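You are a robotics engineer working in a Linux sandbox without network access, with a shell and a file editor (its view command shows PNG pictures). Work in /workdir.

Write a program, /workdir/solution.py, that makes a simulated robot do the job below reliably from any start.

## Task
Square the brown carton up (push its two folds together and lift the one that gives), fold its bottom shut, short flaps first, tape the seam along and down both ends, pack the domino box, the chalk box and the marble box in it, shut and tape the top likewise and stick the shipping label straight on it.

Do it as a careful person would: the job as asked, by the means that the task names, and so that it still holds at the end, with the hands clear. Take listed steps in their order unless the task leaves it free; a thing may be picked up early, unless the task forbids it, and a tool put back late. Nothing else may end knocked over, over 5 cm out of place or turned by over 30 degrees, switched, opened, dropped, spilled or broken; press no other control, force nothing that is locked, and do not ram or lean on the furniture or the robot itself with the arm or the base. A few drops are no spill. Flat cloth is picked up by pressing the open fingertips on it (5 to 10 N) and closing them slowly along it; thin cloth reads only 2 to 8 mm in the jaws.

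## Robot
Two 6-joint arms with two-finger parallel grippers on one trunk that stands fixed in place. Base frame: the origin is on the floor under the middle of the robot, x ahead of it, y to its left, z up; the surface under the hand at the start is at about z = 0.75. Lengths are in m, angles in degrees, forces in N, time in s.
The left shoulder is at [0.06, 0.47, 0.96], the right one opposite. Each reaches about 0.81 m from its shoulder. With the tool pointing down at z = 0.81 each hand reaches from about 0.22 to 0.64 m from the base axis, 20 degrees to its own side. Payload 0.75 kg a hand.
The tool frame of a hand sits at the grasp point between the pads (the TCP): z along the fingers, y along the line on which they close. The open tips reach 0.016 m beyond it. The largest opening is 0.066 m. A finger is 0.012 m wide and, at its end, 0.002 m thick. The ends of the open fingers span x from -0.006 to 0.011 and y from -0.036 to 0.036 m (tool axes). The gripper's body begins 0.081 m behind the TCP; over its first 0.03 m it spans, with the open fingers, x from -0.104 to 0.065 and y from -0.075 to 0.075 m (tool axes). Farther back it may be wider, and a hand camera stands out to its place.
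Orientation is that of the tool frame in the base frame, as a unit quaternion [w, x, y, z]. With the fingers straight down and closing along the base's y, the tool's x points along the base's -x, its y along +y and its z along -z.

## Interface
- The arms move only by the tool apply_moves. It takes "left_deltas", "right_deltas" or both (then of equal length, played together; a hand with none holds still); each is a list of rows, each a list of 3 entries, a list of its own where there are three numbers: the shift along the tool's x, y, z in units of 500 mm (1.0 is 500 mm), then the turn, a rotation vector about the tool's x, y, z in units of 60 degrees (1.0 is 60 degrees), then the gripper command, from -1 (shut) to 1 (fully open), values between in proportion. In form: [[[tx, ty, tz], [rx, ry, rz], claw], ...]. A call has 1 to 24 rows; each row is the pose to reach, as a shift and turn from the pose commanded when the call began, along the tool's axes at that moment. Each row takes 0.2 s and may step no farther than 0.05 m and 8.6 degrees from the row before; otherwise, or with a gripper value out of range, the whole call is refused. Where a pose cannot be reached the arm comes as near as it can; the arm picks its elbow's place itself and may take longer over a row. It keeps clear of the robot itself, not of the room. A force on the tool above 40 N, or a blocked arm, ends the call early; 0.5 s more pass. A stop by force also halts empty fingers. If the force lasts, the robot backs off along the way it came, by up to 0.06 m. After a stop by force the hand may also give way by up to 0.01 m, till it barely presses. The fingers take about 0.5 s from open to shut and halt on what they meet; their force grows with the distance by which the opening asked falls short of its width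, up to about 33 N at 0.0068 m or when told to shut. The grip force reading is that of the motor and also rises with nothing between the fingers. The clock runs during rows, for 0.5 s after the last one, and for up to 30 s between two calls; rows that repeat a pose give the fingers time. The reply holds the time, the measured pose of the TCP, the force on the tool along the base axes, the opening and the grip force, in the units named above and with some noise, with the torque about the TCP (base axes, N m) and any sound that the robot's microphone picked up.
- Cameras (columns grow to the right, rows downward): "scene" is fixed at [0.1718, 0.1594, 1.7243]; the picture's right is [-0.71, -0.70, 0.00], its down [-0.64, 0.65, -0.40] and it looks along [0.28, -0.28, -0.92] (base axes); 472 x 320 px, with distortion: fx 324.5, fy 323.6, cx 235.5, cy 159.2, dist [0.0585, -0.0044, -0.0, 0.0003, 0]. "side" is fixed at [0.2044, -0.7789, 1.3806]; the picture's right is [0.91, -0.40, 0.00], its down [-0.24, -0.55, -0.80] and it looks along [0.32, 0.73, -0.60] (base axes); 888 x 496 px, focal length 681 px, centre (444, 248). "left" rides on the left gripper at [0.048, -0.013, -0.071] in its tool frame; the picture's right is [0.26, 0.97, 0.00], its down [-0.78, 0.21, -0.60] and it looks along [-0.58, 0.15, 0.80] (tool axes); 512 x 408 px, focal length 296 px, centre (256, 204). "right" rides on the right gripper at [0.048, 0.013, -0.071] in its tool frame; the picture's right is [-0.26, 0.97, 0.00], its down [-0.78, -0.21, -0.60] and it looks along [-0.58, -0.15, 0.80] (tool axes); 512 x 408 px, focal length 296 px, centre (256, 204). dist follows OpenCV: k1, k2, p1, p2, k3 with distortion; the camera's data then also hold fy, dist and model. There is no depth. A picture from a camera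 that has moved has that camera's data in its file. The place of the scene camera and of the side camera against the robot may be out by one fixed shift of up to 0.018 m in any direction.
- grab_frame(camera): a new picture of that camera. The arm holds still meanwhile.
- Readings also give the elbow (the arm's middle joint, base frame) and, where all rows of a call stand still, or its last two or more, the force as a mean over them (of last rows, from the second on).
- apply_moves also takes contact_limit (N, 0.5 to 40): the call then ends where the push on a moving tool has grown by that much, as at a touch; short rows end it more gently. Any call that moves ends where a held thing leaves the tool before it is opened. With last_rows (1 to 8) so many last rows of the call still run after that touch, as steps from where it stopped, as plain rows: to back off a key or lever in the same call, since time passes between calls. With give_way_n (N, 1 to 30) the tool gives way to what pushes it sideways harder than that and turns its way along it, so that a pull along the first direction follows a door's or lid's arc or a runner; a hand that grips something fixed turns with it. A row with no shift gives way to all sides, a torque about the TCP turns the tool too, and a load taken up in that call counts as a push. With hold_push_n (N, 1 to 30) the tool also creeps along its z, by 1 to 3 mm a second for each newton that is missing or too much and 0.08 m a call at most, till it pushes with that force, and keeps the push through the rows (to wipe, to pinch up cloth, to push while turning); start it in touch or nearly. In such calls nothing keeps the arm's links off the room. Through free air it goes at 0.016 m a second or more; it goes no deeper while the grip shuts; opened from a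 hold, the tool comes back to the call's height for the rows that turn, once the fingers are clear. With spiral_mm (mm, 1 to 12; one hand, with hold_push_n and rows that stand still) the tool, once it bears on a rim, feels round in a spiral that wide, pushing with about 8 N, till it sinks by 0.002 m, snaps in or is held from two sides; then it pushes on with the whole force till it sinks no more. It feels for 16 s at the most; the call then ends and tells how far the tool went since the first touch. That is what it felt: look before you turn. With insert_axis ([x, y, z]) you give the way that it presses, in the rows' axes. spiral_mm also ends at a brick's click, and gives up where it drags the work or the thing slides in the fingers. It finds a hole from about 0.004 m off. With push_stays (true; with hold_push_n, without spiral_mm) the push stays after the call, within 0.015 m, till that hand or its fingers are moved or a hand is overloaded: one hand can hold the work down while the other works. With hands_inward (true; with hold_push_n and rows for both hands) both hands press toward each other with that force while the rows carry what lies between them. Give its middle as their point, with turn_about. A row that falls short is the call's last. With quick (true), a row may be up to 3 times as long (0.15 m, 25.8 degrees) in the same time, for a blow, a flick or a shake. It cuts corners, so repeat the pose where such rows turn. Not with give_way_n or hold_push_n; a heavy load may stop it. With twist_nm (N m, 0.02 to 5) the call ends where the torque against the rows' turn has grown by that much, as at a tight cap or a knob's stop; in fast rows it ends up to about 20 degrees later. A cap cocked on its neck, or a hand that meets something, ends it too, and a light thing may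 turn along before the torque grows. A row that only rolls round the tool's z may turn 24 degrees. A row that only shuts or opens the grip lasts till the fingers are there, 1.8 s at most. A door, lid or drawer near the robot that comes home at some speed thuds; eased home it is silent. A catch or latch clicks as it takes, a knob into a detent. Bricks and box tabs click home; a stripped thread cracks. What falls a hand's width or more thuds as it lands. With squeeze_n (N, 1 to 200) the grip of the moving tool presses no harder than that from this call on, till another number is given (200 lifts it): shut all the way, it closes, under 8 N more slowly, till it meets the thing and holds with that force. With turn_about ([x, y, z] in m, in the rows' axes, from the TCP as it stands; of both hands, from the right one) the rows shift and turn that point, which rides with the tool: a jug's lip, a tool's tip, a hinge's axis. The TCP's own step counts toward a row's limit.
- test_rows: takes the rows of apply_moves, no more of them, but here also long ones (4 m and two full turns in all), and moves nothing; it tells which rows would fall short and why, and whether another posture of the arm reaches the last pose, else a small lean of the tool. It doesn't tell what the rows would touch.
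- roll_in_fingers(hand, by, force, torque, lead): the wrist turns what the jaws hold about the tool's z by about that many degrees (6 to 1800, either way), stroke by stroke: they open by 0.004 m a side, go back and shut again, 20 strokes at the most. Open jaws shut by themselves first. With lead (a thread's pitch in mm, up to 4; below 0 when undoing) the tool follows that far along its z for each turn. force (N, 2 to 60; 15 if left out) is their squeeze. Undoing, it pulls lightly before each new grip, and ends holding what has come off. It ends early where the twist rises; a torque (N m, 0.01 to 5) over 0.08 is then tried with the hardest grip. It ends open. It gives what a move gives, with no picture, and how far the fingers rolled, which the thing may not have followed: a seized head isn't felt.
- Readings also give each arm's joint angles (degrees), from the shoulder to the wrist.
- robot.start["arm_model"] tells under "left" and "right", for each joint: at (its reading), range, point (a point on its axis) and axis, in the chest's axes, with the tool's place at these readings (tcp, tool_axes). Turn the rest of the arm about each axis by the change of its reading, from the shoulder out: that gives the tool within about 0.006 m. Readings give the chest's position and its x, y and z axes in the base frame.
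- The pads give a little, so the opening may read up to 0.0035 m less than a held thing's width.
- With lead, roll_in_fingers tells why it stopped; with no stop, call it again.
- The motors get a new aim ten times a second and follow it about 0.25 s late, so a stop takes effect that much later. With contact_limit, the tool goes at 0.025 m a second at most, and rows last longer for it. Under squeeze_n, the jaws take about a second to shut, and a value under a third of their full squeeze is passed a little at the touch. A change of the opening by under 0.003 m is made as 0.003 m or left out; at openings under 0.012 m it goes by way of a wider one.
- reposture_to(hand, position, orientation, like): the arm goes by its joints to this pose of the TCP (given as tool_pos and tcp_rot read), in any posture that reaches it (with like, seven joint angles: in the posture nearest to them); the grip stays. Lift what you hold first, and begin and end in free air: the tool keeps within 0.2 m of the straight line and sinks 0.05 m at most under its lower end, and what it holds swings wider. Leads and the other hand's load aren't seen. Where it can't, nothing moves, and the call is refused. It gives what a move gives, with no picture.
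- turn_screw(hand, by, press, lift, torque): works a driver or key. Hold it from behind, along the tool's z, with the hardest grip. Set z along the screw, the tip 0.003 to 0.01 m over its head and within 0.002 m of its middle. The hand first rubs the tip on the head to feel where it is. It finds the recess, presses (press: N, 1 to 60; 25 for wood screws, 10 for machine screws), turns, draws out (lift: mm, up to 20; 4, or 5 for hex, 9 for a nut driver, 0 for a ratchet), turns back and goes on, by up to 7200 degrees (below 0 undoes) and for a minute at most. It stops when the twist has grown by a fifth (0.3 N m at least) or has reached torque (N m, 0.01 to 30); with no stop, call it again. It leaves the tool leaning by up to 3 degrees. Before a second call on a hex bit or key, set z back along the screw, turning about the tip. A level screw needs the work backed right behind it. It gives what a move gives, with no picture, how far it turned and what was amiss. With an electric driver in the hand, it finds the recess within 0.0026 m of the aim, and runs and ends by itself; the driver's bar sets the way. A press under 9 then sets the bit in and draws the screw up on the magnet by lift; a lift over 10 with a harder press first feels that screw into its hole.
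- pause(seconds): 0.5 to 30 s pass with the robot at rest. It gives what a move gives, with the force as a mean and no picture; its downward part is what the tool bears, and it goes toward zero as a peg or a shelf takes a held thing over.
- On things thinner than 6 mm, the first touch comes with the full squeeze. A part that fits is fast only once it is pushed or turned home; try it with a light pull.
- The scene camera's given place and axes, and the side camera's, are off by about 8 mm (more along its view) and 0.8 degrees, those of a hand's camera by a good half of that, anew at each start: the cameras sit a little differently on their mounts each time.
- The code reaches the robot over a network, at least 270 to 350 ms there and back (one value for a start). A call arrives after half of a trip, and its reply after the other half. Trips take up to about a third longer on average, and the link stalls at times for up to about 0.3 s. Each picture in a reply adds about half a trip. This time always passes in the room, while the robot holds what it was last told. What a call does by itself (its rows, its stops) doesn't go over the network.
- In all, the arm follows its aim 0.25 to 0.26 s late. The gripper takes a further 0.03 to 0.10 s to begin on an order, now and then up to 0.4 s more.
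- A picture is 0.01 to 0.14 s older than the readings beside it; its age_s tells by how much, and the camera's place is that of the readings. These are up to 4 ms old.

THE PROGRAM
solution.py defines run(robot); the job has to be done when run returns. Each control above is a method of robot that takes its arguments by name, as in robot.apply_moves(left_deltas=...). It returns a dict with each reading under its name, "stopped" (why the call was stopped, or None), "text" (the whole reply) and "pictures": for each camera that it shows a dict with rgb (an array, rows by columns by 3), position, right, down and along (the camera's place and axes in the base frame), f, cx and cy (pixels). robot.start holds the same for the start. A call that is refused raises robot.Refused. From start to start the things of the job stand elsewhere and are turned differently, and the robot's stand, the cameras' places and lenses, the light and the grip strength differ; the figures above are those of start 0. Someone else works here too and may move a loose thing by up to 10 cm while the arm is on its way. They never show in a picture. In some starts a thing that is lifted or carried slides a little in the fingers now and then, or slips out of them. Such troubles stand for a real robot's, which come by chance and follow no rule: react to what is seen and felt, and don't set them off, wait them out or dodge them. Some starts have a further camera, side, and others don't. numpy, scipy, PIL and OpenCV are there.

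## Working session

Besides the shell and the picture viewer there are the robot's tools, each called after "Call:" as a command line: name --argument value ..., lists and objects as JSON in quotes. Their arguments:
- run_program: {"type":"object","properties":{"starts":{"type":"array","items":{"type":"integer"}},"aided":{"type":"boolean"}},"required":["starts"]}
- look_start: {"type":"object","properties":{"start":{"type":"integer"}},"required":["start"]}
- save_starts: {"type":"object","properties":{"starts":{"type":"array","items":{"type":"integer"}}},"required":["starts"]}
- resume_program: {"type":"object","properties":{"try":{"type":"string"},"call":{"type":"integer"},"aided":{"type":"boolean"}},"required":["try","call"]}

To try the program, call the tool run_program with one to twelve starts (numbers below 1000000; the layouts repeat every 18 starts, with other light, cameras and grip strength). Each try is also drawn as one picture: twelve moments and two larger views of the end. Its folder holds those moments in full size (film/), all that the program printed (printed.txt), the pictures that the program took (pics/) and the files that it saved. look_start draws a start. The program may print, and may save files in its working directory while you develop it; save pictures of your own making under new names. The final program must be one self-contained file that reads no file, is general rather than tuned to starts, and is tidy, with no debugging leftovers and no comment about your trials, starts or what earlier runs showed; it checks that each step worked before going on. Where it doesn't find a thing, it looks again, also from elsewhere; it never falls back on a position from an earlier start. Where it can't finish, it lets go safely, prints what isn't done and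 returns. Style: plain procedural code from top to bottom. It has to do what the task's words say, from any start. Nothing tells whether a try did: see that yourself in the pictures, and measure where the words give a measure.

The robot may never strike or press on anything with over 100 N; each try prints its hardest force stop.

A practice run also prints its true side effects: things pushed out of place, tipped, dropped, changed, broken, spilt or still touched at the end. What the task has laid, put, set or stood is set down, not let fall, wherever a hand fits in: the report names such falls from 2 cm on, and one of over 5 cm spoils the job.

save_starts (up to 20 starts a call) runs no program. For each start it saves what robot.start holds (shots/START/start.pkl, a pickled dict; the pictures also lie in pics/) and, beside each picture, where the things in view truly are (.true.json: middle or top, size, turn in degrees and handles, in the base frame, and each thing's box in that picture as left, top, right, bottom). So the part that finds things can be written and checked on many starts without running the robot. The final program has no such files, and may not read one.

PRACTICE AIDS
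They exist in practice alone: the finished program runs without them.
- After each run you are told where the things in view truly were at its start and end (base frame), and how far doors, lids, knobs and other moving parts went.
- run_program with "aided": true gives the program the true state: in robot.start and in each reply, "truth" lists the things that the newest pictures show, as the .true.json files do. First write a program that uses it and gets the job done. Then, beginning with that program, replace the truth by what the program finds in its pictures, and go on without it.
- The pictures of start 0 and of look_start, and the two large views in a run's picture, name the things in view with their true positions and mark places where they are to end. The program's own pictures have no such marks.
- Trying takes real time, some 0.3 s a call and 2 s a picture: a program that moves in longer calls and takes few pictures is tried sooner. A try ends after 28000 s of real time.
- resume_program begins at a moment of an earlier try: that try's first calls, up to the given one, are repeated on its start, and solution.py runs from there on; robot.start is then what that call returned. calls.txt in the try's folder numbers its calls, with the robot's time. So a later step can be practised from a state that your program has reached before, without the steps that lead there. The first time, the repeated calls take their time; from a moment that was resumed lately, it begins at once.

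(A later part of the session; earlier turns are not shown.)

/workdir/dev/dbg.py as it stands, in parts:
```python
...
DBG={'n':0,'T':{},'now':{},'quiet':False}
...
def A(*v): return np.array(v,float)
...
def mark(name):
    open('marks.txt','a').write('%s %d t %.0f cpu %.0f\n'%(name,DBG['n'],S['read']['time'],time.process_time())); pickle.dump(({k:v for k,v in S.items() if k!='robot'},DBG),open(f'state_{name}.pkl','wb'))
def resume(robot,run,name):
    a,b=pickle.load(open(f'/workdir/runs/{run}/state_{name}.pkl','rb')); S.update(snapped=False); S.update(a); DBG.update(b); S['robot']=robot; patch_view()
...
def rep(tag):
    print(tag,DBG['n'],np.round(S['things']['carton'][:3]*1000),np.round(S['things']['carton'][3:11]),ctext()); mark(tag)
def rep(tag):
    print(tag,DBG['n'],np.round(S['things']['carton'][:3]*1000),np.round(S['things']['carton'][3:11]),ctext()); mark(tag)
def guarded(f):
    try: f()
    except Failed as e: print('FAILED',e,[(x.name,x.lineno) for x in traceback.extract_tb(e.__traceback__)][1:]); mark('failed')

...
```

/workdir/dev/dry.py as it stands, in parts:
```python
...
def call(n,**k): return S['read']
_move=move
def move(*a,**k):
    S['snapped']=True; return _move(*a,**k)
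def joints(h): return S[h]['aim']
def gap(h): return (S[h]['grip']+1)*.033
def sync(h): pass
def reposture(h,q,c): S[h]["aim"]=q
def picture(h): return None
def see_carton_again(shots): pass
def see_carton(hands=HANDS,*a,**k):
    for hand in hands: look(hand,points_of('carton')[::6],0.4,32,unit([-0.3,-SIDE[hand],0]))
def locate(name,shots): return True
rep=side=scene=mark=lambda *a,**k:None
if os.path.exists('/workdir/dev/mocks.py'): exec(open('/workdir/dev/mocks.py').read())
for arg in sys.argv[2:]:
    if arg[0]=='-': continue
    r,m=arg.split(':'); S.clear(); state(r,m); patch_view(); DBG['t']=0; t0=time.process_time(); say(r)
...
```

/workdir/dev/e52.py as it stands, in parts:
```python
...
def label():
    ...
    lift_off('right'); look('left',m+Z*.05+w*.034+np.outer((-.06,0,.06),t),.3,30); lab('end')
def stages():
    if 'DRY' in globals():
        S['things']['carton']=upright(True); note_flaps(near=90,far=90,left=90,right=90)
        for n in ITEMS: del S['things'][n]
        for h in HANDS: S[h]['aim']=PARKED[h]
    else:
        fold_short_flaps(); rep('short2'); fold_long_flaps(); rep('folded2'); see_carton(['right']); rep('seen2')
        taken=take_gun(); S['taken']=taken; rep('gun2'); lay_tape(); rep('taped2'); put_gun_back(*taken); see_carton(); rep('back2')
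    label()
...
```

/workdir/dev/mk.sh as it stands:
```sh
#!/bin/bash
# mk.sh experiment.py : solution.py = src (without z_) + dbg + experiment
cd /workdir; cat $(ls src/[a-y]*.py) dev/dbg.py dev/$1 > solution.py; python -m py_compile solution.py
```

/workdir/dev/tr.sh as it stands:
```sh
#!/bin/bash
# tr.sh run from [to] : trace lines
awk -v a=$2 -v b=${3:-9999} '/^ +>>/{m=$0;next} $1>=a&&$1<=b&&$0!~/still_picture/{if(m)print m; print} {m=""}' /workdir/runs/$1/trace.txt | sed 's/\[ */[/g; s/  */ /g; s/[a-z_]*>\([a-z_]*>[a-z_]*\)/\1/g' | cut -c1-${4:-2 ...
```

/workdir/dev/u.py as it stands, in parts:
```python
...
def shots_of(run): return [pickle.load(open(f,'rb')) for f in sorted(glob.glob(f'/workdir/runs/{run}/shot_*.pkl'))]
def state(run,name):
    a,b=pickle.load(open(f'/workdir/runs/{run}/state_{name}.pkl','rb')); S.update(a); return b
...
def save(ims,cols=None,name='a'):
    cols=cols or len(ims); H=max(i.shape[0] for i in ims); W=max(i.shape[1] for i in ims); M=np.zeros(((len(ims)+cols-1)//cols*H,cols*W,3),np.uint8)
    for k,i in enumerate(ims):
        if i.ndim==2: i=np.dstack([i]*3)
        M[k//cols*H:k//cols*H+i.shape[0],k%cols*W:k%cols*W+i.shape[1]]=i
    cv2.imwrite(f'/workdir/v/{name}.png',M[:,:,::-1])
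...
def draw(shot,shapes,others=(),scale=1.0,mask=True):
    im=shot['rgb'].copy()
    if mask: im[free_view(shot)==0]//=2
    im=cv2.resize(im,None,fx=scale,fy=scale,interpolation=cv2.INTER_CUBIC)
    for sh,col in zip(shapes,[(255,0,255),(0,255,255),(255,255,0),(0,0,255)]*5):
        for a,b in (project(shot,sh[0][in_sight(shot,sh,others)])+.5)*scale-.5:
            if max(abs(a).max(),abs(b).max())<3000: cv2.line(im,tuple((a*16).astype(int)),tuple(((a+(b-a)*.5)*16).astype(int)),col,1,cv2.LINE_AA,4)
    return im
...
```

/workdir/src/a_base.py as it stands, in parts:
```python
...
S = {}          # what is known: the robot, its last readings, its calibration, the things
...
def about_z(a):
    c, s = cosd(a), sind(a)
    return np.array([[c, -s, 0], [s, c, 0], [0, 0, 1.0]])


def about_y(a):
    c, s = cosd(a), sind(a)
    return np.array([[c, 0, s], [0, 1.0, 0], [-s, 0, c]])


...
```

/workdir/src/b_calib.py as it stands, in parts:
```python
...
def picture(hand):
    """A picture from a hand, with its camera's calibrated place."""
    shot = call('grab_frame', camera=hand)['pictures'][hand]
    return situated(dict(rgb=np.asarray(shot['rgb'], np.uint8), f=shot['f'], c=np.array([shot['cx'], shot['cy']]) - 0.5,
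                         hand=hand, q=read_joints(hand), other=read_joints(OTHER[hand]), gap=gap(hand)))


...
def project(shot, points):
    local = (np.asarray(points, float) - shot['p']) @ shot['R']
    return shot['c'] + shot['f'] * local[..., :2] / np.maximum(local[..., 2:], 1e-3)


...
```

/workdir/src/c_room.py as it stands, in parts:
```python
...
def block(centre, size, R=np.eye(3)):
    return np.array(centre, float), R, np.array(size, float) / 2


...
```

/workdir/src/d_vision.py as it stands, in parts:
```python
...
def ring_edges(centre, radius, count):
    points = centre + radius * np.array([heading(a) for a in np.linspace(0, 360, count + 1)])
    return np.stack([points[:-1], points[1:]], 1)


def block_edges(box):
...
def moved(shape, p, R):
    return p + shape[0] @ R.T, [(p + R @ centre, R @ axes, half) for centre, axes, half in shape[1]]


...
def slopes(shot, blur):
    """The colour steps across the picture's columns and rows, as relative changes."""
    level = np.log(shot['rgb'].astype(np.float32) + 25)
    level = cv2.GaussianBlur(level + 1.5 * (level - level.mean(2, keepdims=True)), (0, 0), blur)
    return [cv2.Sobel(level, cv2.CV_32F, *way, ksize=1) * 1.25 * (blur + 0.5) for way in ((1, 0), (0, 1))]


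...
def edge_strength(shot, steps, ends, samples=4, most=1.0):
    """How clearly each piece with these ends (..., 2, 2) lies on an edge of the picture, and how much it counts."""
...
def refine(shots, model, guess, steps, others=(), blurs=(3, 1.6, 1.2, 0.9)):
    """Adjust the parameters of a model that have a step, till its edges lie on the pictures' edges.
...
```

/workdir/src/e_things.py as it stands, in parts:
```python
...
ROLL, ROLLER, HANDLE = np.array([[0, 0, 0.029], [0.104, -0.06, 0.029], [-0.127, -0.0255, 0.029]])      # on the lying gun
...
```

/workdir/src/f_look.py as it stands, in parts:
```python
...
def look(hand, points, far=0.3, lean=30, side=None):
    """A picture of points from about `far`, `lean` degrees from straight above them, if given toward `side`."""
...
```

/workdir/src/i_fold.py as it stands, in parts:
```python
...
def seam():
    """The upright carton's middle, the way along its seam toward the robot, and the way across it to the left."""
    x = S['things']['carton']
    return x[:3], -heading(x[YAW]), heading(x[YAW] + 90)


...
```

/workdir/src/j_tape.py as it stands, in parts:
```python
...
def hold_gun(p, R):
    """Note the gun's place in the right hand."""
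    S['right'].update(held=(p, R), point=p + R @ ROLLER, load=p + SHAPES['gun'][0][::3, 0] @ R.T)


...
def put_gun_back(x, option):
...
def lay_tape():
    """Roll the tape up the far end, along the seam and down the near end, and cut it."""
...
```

View /workdir/v/a.png

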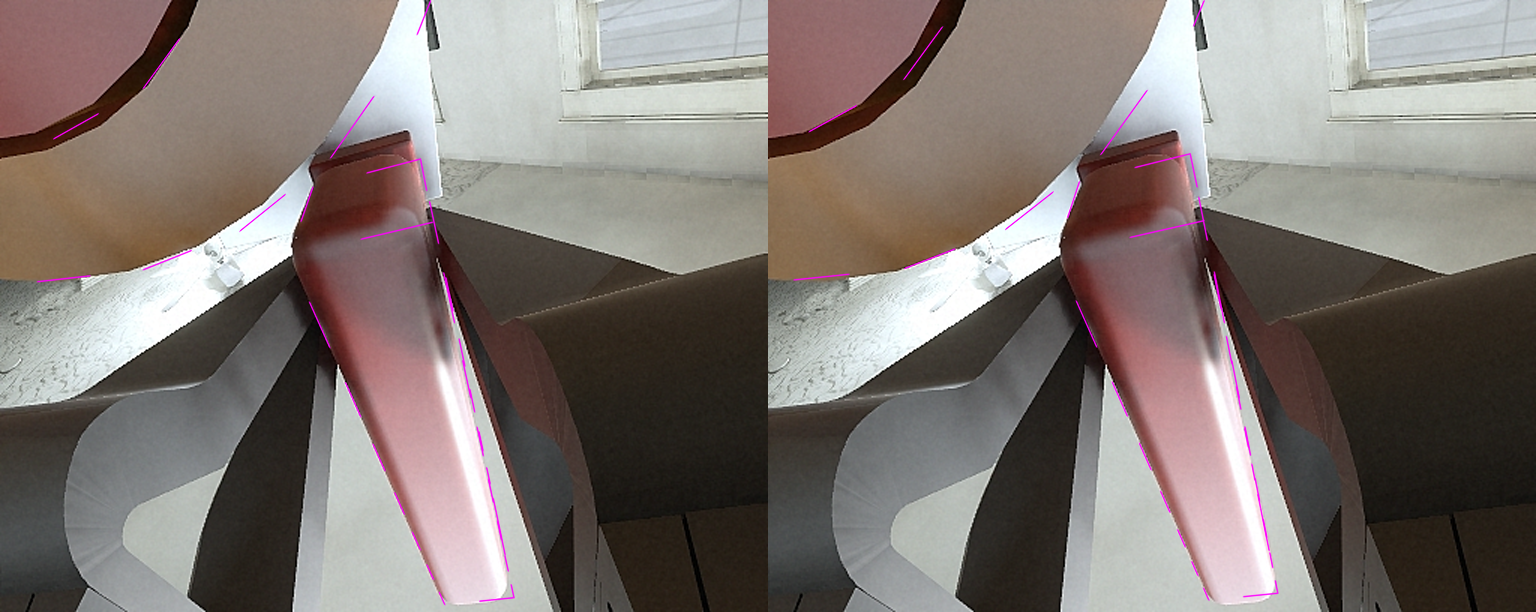

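```bash
cd /workdir && cat src/l_label.py && python - <<'E'
s=open('dev/e52.py').read()
a=s[:s.index('def stages')]
a+='''
_move=move
def stages():
    global move
    p,R=S['right']['held']; hold_gun(p+A(.006,0,.017),R); picture('right')
    def move(**k):
        r=_move(**k)
        if 'right' in k and not k['right'][-1] is None and DBG['n']%3==0: picture('right')
        return r
    lay_tape(); move=_move; picture('right'); rep('taped2'); put_gun_back(*S['taken']); see_carton(); rep('back2')
    m,t,w=seam(); look('right',m-t*.11+np.outer((-.04,0,.04),Z),.25,50,-t); look('left',m+t*.11+np.outer((-.04,0,.04),Z),.25,50,t); mark('ends')
    label()
def run(robot):
    resume(robot,'073_start2','gun2'); DBG['quiet']=True
    guarded(stages)
'''
open('dev/e55.py','w').write(a)
E
bash dev/mk.sh e55.py
```

```text
# ---------------------------------------------------------------- the label

HELD = 0.014        # how much of the label's end is between the fingers
LABEL_LEFT = 0.034      # how far to the left of the seam the label's middle goes


def on_label(point, way, pitch, sense, grip=-1.0):
    """The left hand with one finger over the other and its tips at a point. It points along a way and down by `pitch`."""
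    return (*placed(point, axes_zy(way * cosd(pitch) - Z * sind(pitch), Z * sense), (0.002, 0, TIP)), grip)


def peeling(option):
    """The left hand's poses on to the label's free end, and away with it."""
    x = S['things']['label']
    way = heading(x[YAW])
    end = x[:3] + Z * LABEL[2] - way * (LABEL[0] - HELD)
    return [on_label(end + way * on + Z * up, way, *option, claw(width)) for on, up, width in (
        (-0.035, 0.04, 0.035), (-0.027, 0.002, 0.035), (0, -0.003, 0.035), (-0.02, 0.035, 0), (-0.03, 0.08, 0), (-0.02, 0.12, 0))]


def laying(up, sense, back=0.0, grip=-1.0):
    """The left hand's pose with the label's held end this high over the carton and its free end at its place."""
    middle, t, w = seam()
    near = np.sqrt((2 * LABEL[0] - HELD) ** 2 - min(up, 0.045) ** 2) - LABEL[0] + back
    return on_label(middle + t * near + w * LABEL_LEFT + Z * (HIGH + 0.002 + up), -t, np.interp(up, (0.012, 0.045), (26, 12)), sense, grip)


def dabbing(near, width):
    """Poses of the right hand with its tips on the label, this far apart across it."""
    w = seam()[2]
    return [(*pressing(near, LABEL_LEFT, axes_zy(leaning(lean, 0), w * sense), width)[:3], -Z * 7)
            for lean in (-12, 0, -24) for sense in (1, -1)]
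```

Call:
resume_program --try "073_start2" --call 436 --aided true

```text
start 2: the program ran to its end; ended at 1171 s after 108 calls; force stops 0; side effects: none; picture: runs/076_start2/film.png
truly, at the start (base frame, m): brown carton middle [0.44, -0.13, 0.752], turned -105.0 degrees; domino box middle [0.317, 0.127, 0.773], turned -94.0 degrees; brown carton inside top [0.397, -0.118, 0.828], turned -105.0 degrees; chalk box middle [0.407, 0.101, 0.77], turned -87.0 degrees; marble box middle [0.414, 0.21, 0.778], turned -83.0 degrees; shipping label middle [0.532, 0.123, 0.831], turned -91.0 degrees; brown carton front bottom flap middle [0.354, -0.106, 0.752], turned to 0.0 degrees (shut 90.0, open 0.0); brown carton left bottom flap middle [0.367, -0.073, 0.758], turned to 0.0 degrees (shut 90.0, open 0.0); brown carton back bottom flap middle [0.314, -0.251, 0.761], turned to 0.0 degrees (shut 90.0, open 0.0); brown carton left wall middle [0.449, -0.096, 0.758], turned to 2.0 degrees (shut 90.0, open 0.0); black packing board middle [0.433, 0.16, 0.753], turned -91.0 degrees; brown carton back wall middle [0.4, -0.274, 0.761], turned to 178.0 degrees (shut 90.0, open 0.0); brown carton left top flap middle [0.531, -0.118, 0.758], turned to 0.0 degrees (shut 90.0, open 0.0); brown carton front top flap middle [0.525, -0.153, 0.752], turned to 0.0 degrees (shut 90.0, open 0.0); label feeder middle [0.558, 0.123, 0.793], turned -91.0 degrees; brown carton back top flap middle [0.486, -0.298, 0.761], turned to 0.0 degrees (shut 90.0, open 0.0)
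truly, at the end (base frame, m): brown carton middle [0.363, -0.232, 0.802], turned 158.0 degrees; shipping label middle [0.4, -0.127, 0.855], turned -112.0 degrees; brown carton back top flap middle [0.401, -0.123, 0.853], turned to 90.3 degrees (shut 90.0, open 0.0); brown carton right top flap middle [0.322, -0.13, 0.849], turned to 90.0 degrees (shut 90.0, open 0.0); brown carton front top flap middle [0.377, -0.197, 0.853], turned to 90.3 degrees (shut 90.0, open 0.0); brown carton back wall middle [0.415, -0.087, 0.802], turned to 92.6 degrees (shut 90.0, open 0.0); brown carton left top flap middle [0.457, -0.189, 0.849], turned to 90.0 degrees (shut 90.0, open 0.0); brown carton right wall middle [0.286, -0.117, 0.802], turned to 87.4 degrees (shut 90.0, open 0.0); brown carton back bottom flap middle [0.401, -0.123, 0.752], turned to 90.0 degrees (shut 90.0, open 0.0); brown carton left wall middle [0.493, -0.202, 0.802], turned to 87.4 degrees (shut 90.0, open 0.0); black packing board middle [0.433, 0.16, 0.753], turned -91.0 degrees; label feeder middle [0.558, 0.122, 0.793], turned -91.0 degrees; carton leaflet middle [0.754, -0.195, 0.883], turned -88.0 degrees; red tape gun middle [0.422, -0.534, 0.785], turned 13.0 degrees
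truly, parts that move: brown carton front bottom flap turns from 90 (shut) to 0 (open) degrees: 0 at the start, 0 to 0 on the way, 0 at the end; brown carton left bottom flap turns from 90 (shut) to 0 (open) degrees: 0 at the start, 0 to 0 on the way, 0 at the end; brown carton back bottom flap turns from 90 (shut) to 0 (open) degrees: 0 at the start, 0 to 90 on the way, 90 at the end; brown carton left wall turns from 90 (shut) to 0 (open) degrees: 2 at the start, 2 to 87.4 on the way, 87.4 at the end; brown carton back wall turns from 90 (shut) to 0 (open) degrees: 178 at the start, 92.6 to 178 on the way, 92.6 at the end; brown carton left top flap turns from 90 (shut) to 0 (open) degrees: 0 at the start, 0 to 90 on the way, 90 at the end; brown carton front top flap turns from 90 (shut) to 0 (open) degrees: 0 at the start, 0 to 90.3 on the way, 90.3 at the end; brown carton back top flap turns from 90 (shut) to 0 (open) degrees: 0 at the start, 0 to 90.3 on the way, 90.3 at the end
taped2 468 [ 396. -160.  805.] [-22.   0.   0.  87.  90.  90.  90.  90.] C[ 389 -160  802] y-22.4 up[ 0 90  0] th87 bat=90 ft=90 lt=90 rt=90
back2 483 [ 397. -161.  804.] [-22.   0.   0.  87.  90.  90.  90.  90.] C[ 389 -160  802] y-22.4 up[ 0 90  0] th87 bat=90 ft=90 lt=90 rt=90
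(22, 1)
peeled 500 (array([ -1., 307., 124.]), -90.0, 37, [0.895, 0.958]) C[ 389 -160  802] y-22.4 up[ 0 90  0] th [ 44. 289. 158.]
over 504 (array([ -4.,  33., 130.]), -111.0, 29, [0.908, 0.956]) C[ 389 -160  802] y-22.4 up[ 0 90  0] th [ 48.  32. 156.]
0.06 506 (array([-2., 34., 87.]), -111.0, 29, [0.865, 0.913]) C[ 389 -160  802] y-22.4 up[ 0 90  0] th [ 48.  32. 113.]
0.05 508 (array([-2., 34., 79.]), -111.0, 29, [0.857, 0.905]) C[ 389 -160  802] y-22.4 up[ 0 90  0] th [ 49.  32. 105.]
0.04 510 (array([-2., 34., 72.]), -112.0, 22, [0.854, 0.893]) C[ 389 -160  802] y-22.4 up[ 0 90  0] th [52. 32. 93.]
0.03 512 (array([ 0., 33., 70.]), -111.0, 19, [0.855, 0.889]) C[ 389 -160  802] y-22.4 up[ 0 90  0] th [55. 31. 88.]
0.02 514 (array([ 0., 35., 65.]), -111.0, 10, [0.855, 0.879]) C[ 389 -160  802] y-22.4 up[ 0 90  0] th [56. 32. 78.]
pressed 518 (array([-1., 34., 67.]), -111.0, 19, [0.854, 0.883]) C[ 389 -160  802] y-22.4 up[ 0 90  0] th [53. 33. 82.]
opened 521 (array([ 0., 35., 63.]), -112.0, 12, [0.854, 0.876]) C[ 389 -160  802] y-22.4 up[ 0 90  0] th [53. 33. 83.]
out 523 (array([ 2., 34., 56.]), -112.0, 0, [0.854, 0.861]) C[ 389 -160  802] y-22.4 up[ 0 90  0] th [86. 32. 79.]
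away 525 (array([ 2., 34., 56.]), -112.0, 0, [0.854, 0.861]) C[ 389 -160  802] y-22.4 up[ 0 90  0] th [308. 446. 202.]
-0.015 530 (array([ 2., 34., 53.]), -112.0, 0, [0.854, 0.855]) C[ 389 -160  802] y-22.4 up[ 0 90  0] th [309. 446. 201.]
0.015 535 (array([ 2., 34., 53.]), -112.0, 0, [0.854, 0.855]) C[ 389 -160  802] y-22.4 up[ 0 90  0] th [310. 446. 201.]
0.04 540 (array([ 2., 34., 53.]), -112.0, 0, [0.854, 0.855]) C[ 389 -160  802] y-22.4 up[ 0 90  0] th [310. 446. 201.]
end 544 (array([ 2., 34., 53.]), -112.0, 0, [0.854, 0.855]) C[ 389 -159  802] y-22.4 up[ 0 90  0] th [ 72. 211. 158.]
```

```bash
cd /workdir
cat runs/076_start2/marks.txt; bash dev/tr.sh 076_start2 437 468 300 | sed 's/C\[.*G piv/G piv/'; python - <<'E'
exec(open('/workdir/dev/u.py').read())
sh=shots_of('076_start2'); print([(s['n'],s['hand']) for s in sh])
save([s['rgb'] for s in sh if s['n']>470][:4]+[sh[-1]['rgb']]+[s['rgb'] for s in sh if s['n'] in (500,504,514,523)],3)
E
```

```text
taped2 468 t 1033 cpu 1
back2 483 t 1074 cpu 2
ends 489 t 1085 cpu 3
hover 504 t 1111 cpu 3
laid 514 t 1124 cpu 3
438 t=972 guarded>lay_tape R [593 -249 1123] e[0 3 3] F[-8 0 -4] g21.8 | G piv3 inp-0 tool[192 40 6] carton[-151 0 138]
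439 t=975 guarded>lay_tape R [595 -251 988] e[2 1 4] F[2 1 -2] g21.8 | G piv3 inp-0 tool[191 40 6] carton[-141 0 10]
 > ['heard: rip'] [[67, 47, 59, -10, 40, 15], [5, 34, 96, -72, -70, 66]]
440 t=977 guarded>lay_tape R [580 -245 985] e[-2 3 0] F[13 -1 -8] g22.9 | G piv4 inp-5 tool[195 23 9] carton[-126 2 5]
 > ['heard: rip'] [[67, 47, 59, -10, 40, 15], [5, 28, 94, -75, -68, 76]]
441 t=980 guarded>lay_tape R [578 -244 1038] e[-4 4 1] F[2 0 -7] g23.2 | G piv3 inp-7 tool[196 19 8] carton[-119 0 59]
443 t=982 guarded>lay_tape R [575 -242 1054] e[-3 4 -1] F[2 -1 -8] g21.8 | G piv4 inp1 tool[194 43 8] carton[-95 -1 84]
444 t=985 guarded>lay_tape R [548 -233 1055] e[3 0 1] F[9 1 -8] g21.8 | G piv4 inp1 tool[193 43 7] carton[-93 0 74]
 > ['heard: rip'] [[67, 47, 59, -10, 40, 15], [8, 19, 105, -72, -65, 59]]
446 t=987 guarded>lay_tape R [533 -227 1054] e[1 0 -2] F[8 0 -1] g21.8 | G piv3 inp-0 tool[193 41 7] carton[-95 -3 65]
 > ['heard: rip, rip'] [[67, 47, 59, -10, 40, 15], [26, -2, 134, -54, -56, 17]]
447 t=992 guarded>lay_tape R [384 -167 1060] e[1 -1 -4] F[6 2 2] g21.8 | G piv3 inp0 tool[189 42 6] carton[-24 -5 65]
449 t=995 lay_tape>lift_off L [339 -71 927] e[1 -1 0] F[4 -9 0] g43.6 | G piv4 inp1 tool[189 44 8] carton[-21 -4 65]
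450 t=998 lay_tape>pressapproach>travel L [420 -95 918] e[0 2 -1] F[-10 9 0] g5.2 | G piv4 inp0 tool[189 42 8] carton[-22 -3 65]
451 t=1000 lay_tape>press>set_on L [421 -96 883] e[1 1 1] F[2 -2 2] g0.0 | G piv4 inp0 tool[189 42 8] carton[-22 -4 65]
452 t=1001 lay_tape>press>set_on L [421 -97 878] e[1 0 4] F[4 -4 5] g0.0 | G piv3 inp0 tool[189 43 5] carton[-21 -6 65]
 > ['heard: rip'] [[47, 56, 47, 50, 56, -78], [26, -2, 134, -54, -56, 17]]
453 t=1002 lay_tape>press>set_on L [421 -96 878] e[1 1 4] F[7 -9 23] g0.0 | G piv4 inp1 tool[188 44 8] carton[-19 -4 65]
 > ['heard: rip'] [[47, 56, 47, 50, 56, -78], [62, -8, 150, -7, -51, -38]]
454 t=1008 guarded>lay_tape R [234 -107 1028] e[2 -2 -3] F[2 0 5] g22.0 | G piv1 inp-1 tool[187 36 0] carton[65 -14 63]
 > ['heard: snap, rip'] [[47, 56, 47, 50, 56, -78], [84, -1, 149, 20, -59, -61]]
455 t=1011 guarded>lay_tape R [159 -75 999] e[2 -1 -7] F[0 -4 -2] g21.8 | G piv2 inp0 tool[186 39 1] carton[127 -12 49]
456 t=1012 guarded>lay_tape R [142 -66 1010] e[0 2 3] F[1 -4 -3] g21.8 | G piv2 inp0 tool[185 39 1] carton[136 -5 68]
458 t=1015 guarded>lay_tape R [144 -68 989] e[0 1 4] F[-2 2 0] g21.8 | G piv2 inp0 tool[185 40 2] carton[135 -4 47]
 > ['heard: rip'] [[47, 56, 48, 50, 56, -78], [86, 4, 150, 21, -66, -68]]
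459 t=1016 guarded>lay_tape R [154 -72 986] e[5 -1 1] F[-5 5 -5] g23.2 | G piv1 inp7 tool[181 61 -2] carton[127 -11 39]
 > ['heard: rip, snap, rip'] [[47, 56, 48, 50, 55, -78], [86, 16, 150, 20, -77, -65]]
461 t=1020 guarded>lay_tape R [155 -74 938] e[5 -3 0] F[-4 -2 2] g23.6 | G piv2 inp9 tool[178 67 -1] carton[128 -14 -10]
462 t=1024 guarded>lay_tape R [185 -85 989] e[-1 1 0] F[0 5 -12] g22.9 | G piv2 inp6 tool[185 61 0] carton[177 -9 -3]
464 t=1027 lay_tape>lift_off L [458 -4 976] e[0 1 2] F[11 -8 0] g0.0 | G piv2 inp6 tool[186 59 1] carton[175 -9 -3]
 > ['heard: snap'] [[37, 42, 56, 48, 67, -80], [66, -23, 141, -5, -29, -21]]
465 t=1029 guarded>lay_tape R [219 -101 1115] e[0 -1 0] F[0 2 -10] g22.3 | G piv2 inp4 tool[189 52 2] carton[146 -8 120]
467 t=1033 lay_tape>park>travel L [278 366 1006] e[1 -2 0] F[5 -3 0] g0.0 | G piv2 inp4 tool[189 52 2] carton[145 -8 122]
[(437, 'right'), (442, 'right'), (445, 'right'), (448, 'right'), (457, 'right'), (460, 'right'), (463, 'right'), (466, 'right'), (468, 'right'), (480, 'left'), (483, 'right'), (486, 'right'), (489, 'left'), (492, 'left'), (495, 'left'), (500, 'left'), (504, 'right'), (506, 'right'), (508, 'right'), (510, 'right'), (512, 'right'), (514, 'right'), (519, 'left'), (521, 'left'), (523, 'left'), (544, 'left')]
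```

View /workdir/v/a.png

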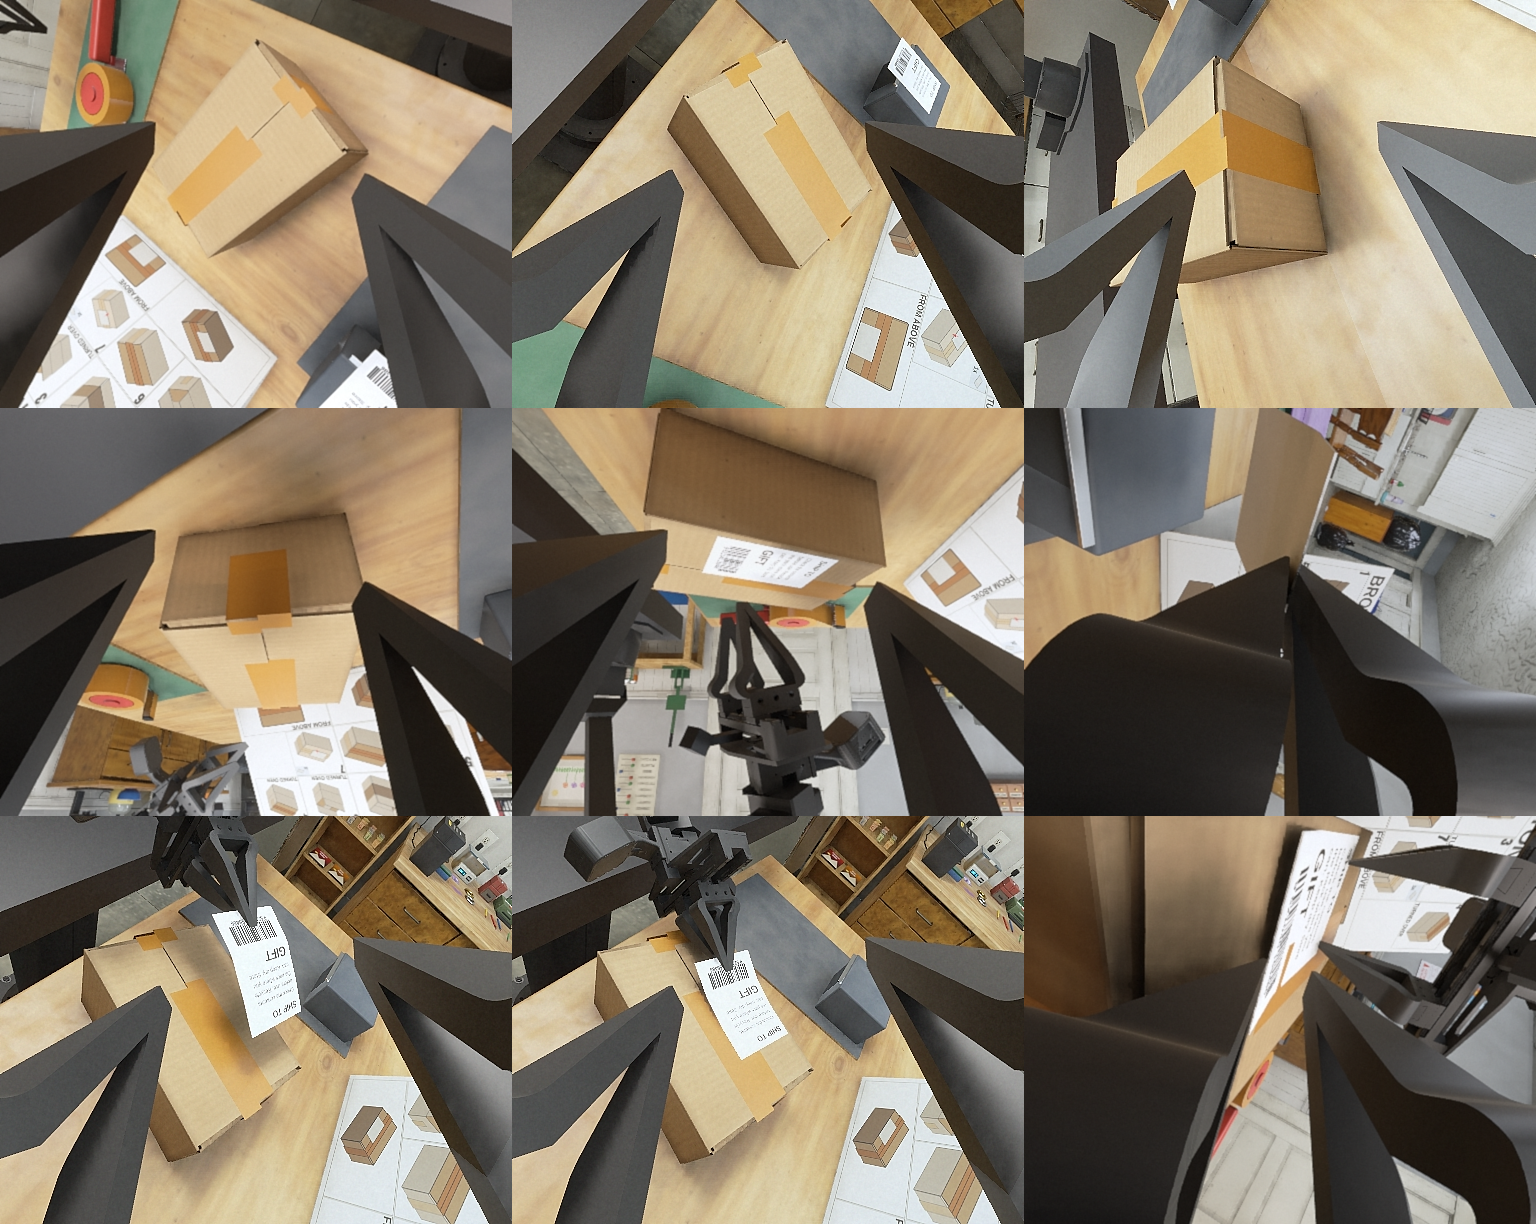

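```bash
cd /workdir
cat > dev/t.py <<'E'
exec(open('/workdir/dev/u.py').read())
from scipy.optimize import least_squares
D=state('070_start2','gun'); hp,hR=S['right']['held']
sh=[x for x in shots_of('070_start2') if x['n']==142]+[s for s in shots_of('076_start2') if s['n']<470]
def mk(par):
    cy,r1,r2,h,fx,hw,hh=par
    box=block(HANDLE+[fx/2,0,0],[.13+fx,hw,hh]); c=ROLL+[0,cy,h]
    return np.concatenate([block_edges(box),ring_edges(c,r1,60),ring_edges(c,r2,48)]),[box]
def model(s,x,par):
    p,R=s['tool']; K=about_y(x[2])@about_z(x[3])
    return moved(mk(par),p+R@(A(x[0],x[4],x[1])+K@hp),R@K@hR)
par=A(.002,.0535,.038,.023,0,.0205,.026); ims=[]
for s in sh:
    s['masks']=[]; s.pop('free',None)
    x,st,tot=refine([s],lambda x:model(s,x,par),A(.003,0,-2,0,0),[.0005,.0005,.3,.2,.0001],blurs=(7,5,3,1.6,1.2))
    K=about_y(x[2])@about_z(x[3]); r=A(x[0],x[4],x[1])+K@(hp+hR@ROLLER)
    print(s['n'],x*[1000,1000,1,1,1000],round(st,2),round(tot),np.round(r*1000))
    ims.append(draw(s,[model(s,x,par)],scale=1,mask=False))
save(ims[:9],3)
E
python dev/t.py
```

```text
142 [-1.4188 -1.0831 -1.7879 -0.2269 -0.1205] 2.21 84 [186.  34.  -1.]
437 [ 1.6196  0.7455  0.6974 -0.1498 -0.121 ] 2.08 83 [189.  34.  -8.]
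442 [ 3.9352 -4.3431  0.2228 -5.5869  1.362 ] 2.3 90 [193.  17. -11.]
445 [ 2.8515 -0.9682 -1.714   0.3207 -0.5549] 2.25 88 [190.  35.  -1.]
448 [ 1.9974 -0.8247 -2.5533  0.2967 -0.9864] 2.45 88 [189.  34.   2.]
457 [ 4.6554  2.0705  3.8772  0.7565 -0.8353] 2.48 99 [190.  36. -17.]
460 [ 3.141  -1.0198 -1.2807  7.9025 -0.8031] 2.6 70 [184.  59.  -3.]
463 [ 3.9606 -0.8218 -0.819   6.4557 -0.8647] 2.51 75 [186.  54.  -4.]
466 [ 4.3325 -0.9222 -1.3682  3.7262 -0.7641] 2.54 91 [189.  46.  -3.]
468 [ 4.3181 -0.8002 -1.4095  3.6898 -0.7871] 2.55 94 [189.  46.  -2.]
```

View /workdir/v/a.png

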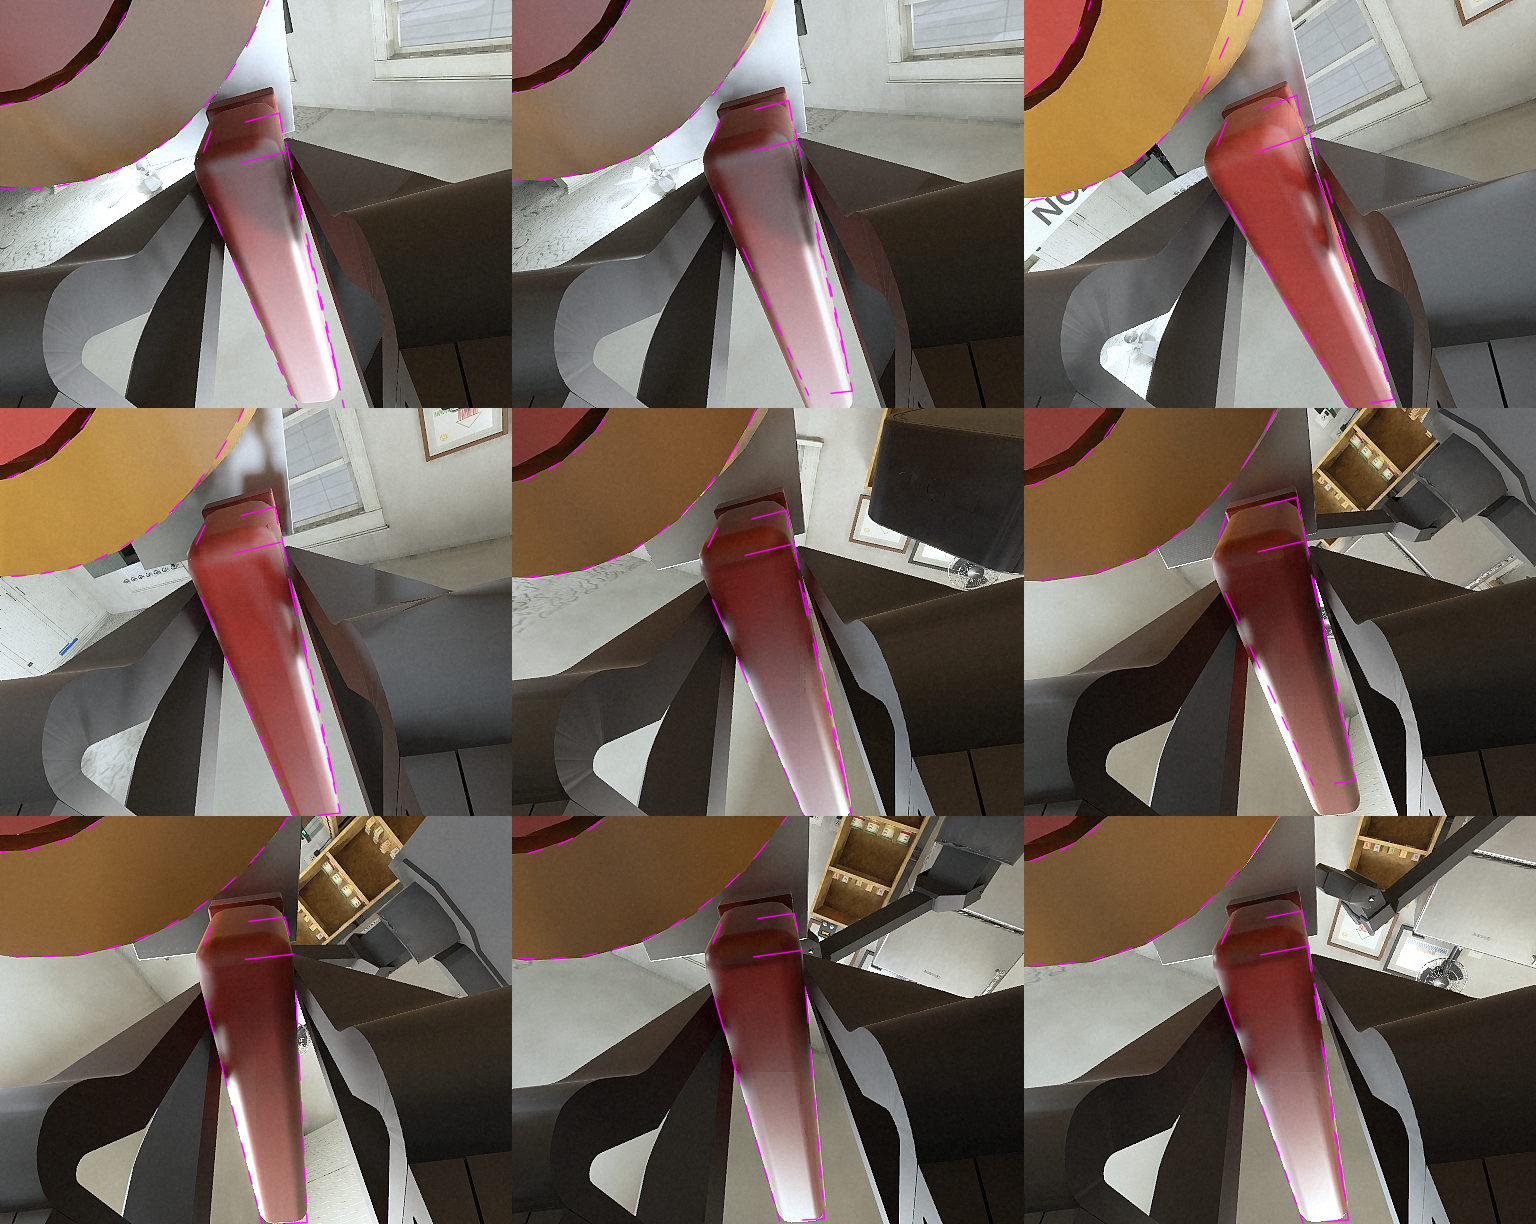

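```bash
cd /workdir && cat > dev/t.py <<'E'
exec(open('/workdir/dev/u.py').read())
D=state('070_start2','gun')
sh=[x for x in shots_of('070_start2') if x['n']==142]+[s for s in shots_of('076_start2') if s['n'] in(437,445,448,457,468)]
ims=[cv2.resize(s['rgb'][70:,180:360],None,fx=1.45,fy=1.45,interpolation=cv2.INTER_CUBIC) for s in sh]
def red(s):
    l=np.log(s['rgb'].astype(np.float32)+15); return l[...,0]-l[...,1]*1.5+l[...,2]*.5
ims+=[cv2.resize(np.clip(red(s)[70:,180:360]*400+60,0,255).astype(np.uint8),None,fx=1.45,fy=1.45,interpolation=cv2.INTER_CUBIC) for s in sh]
save(ims,6)
E
python dev/t.py
```

```text
(no output)
```

View /workdir/v/a.png

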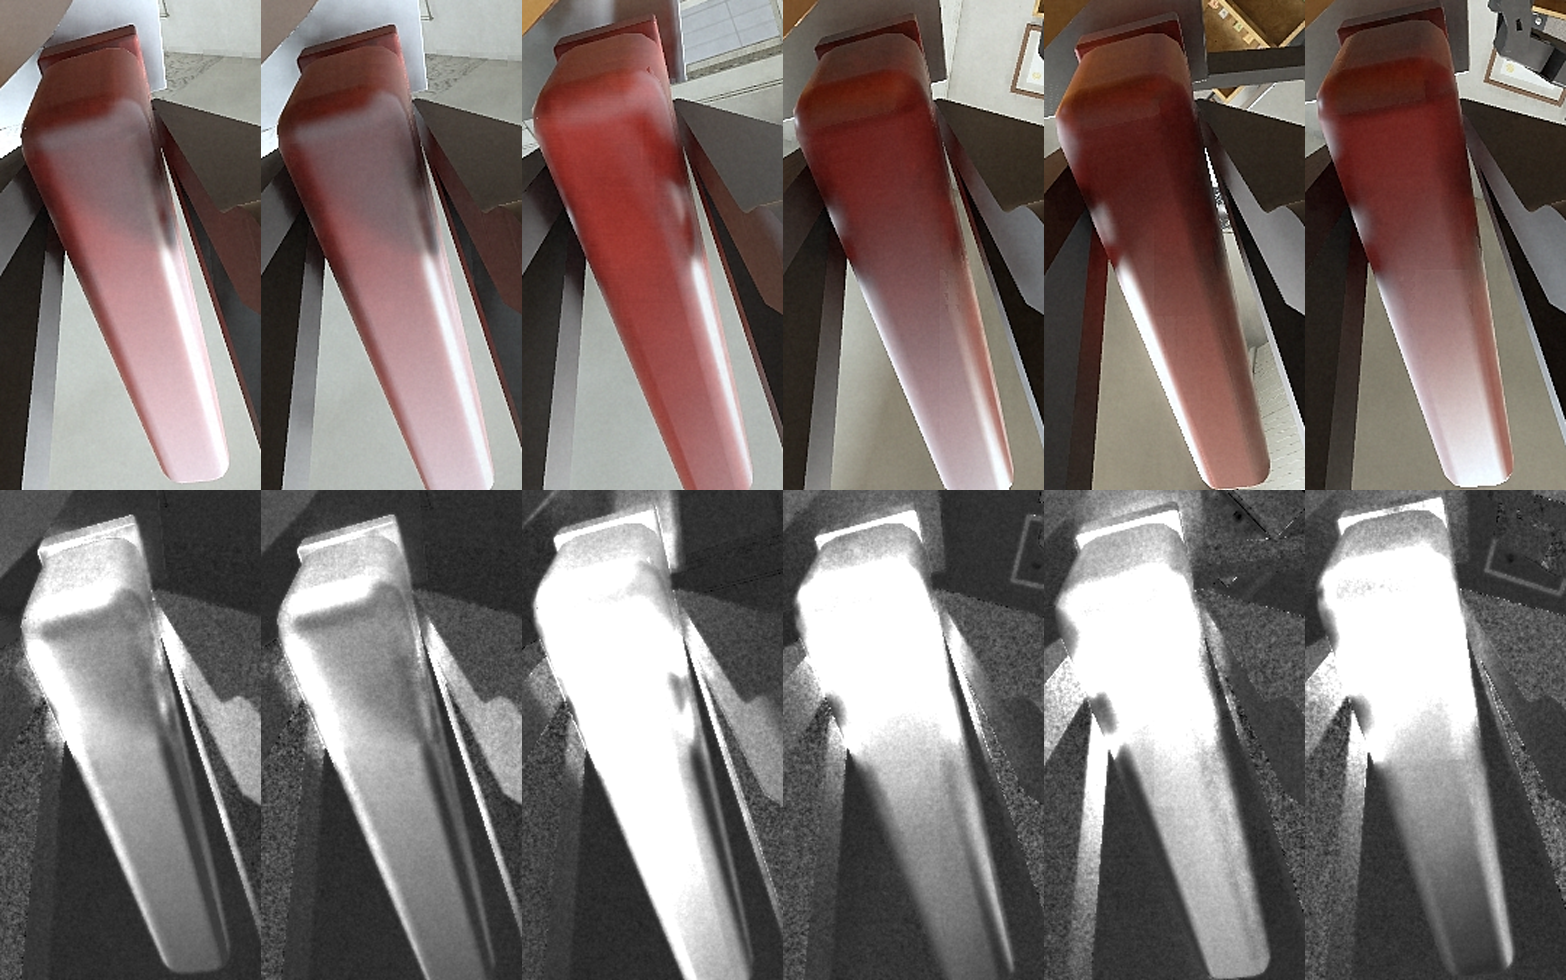

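```bash
cd /workdir && cat > dev/t.py <<'E'
exec(open('/workdir/dev/u.py').read())
D=state('070_start2','gun')
sh=[x for x in shots_of('070_start2') if x['n']==142]+[s for s in shots_of('076_start2') if s['n']<470]
TR=dict(zip([142,437,442,445,448,457,460,463,466,468],[1,3,3.5,3.5,3.5,2,1.5,2,2,2]))
def sharp(s):
    a,b=slopes(s,.7),slopes(s,2.2)
    return [u-v*(1.2/2.7) for u,v in zip(a,b)]
ims=[]
for s in sh:
    s['masks']=[]; s.pop('free',None); st=sharp(s)
    p,R=s['tool']; out=[]
    for y0,z0 in((.0109,.0),(-.0102,-.0175)):
        xs=np.linspace(.012,-.092,14)
        a,b=np.meshgrid(np.arange(-3,3.01,.1)*1e-3,np.arange(-15,15.01,.1)*1e-3,indexing='ij')
        f=(xs[0]-xs)/(xs[0]-xs[-1])
        P=np.stack(np.broadcast_arrays(xs,y0+a[...,None]*(1-f)+b[...,None]*f,z0),-1)
        px=project(s,p+P@R.T); ends=np.stack([px[...,:-1,:],px[...,1:,:]],-2)
        sc=edge_strength(s,st,ends,6,.15)[0].mean(-1)
        i,j=np.unravel_index(sc.argmax(),sc.shape); out+= [a[i,j]*1000,b[i,j]*1000,sc.max()]
        ims.append(cv2.resize(np.clip((sc+.5)*130,0,255).astype(np.uint8),None,fx=2,fy=1.4))
    print(s['n'],TR[s['n']],np.round(out,2),'widths',round(out[0]-out[3],2),round(out[1]-out[4],2))
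save(ims,2)
E
python dev/t.py
```

```text
142 1 [-3.    9.8   1.09 -2.1  -0.9   1.08] widths -0.9 10.7
437 3 [-3.   10.    1.09 -2.4  -2.5   1.08] widths -0.6 12.5
442 3.5 [-2.9  13.    1.09 -3.    8.1   1.09] widths 0.1 4.9
445 3.5 [-1.4  11.1   1.09 -2.1  -3.2   1.08] widths 0.7 14.3
448 3.5 [-2.7  11.6   1.09 -2.8  -2.    1.08] widths 0.1 13.6
457 2 [-2.5  11.4   1.09 -2.   -3.3   1.08] widths -0.5 14.7
460 1.5 [  1.4  -12.7    1.08  -1.4  -14.8    1.07] widths 2.8 2.1
463 2 [ -0.6   10.9    1.09  -1.8  -12.2    1.07] widths 1.2 23.1
466 2 [-1.9  12.1   1.09 -2.4  -6.6   1.08] widths 0.5 18.7
468 2 [-1.9  12.    1.09 -2.4  -6.6   1.08] widths 0.5 18.6
```

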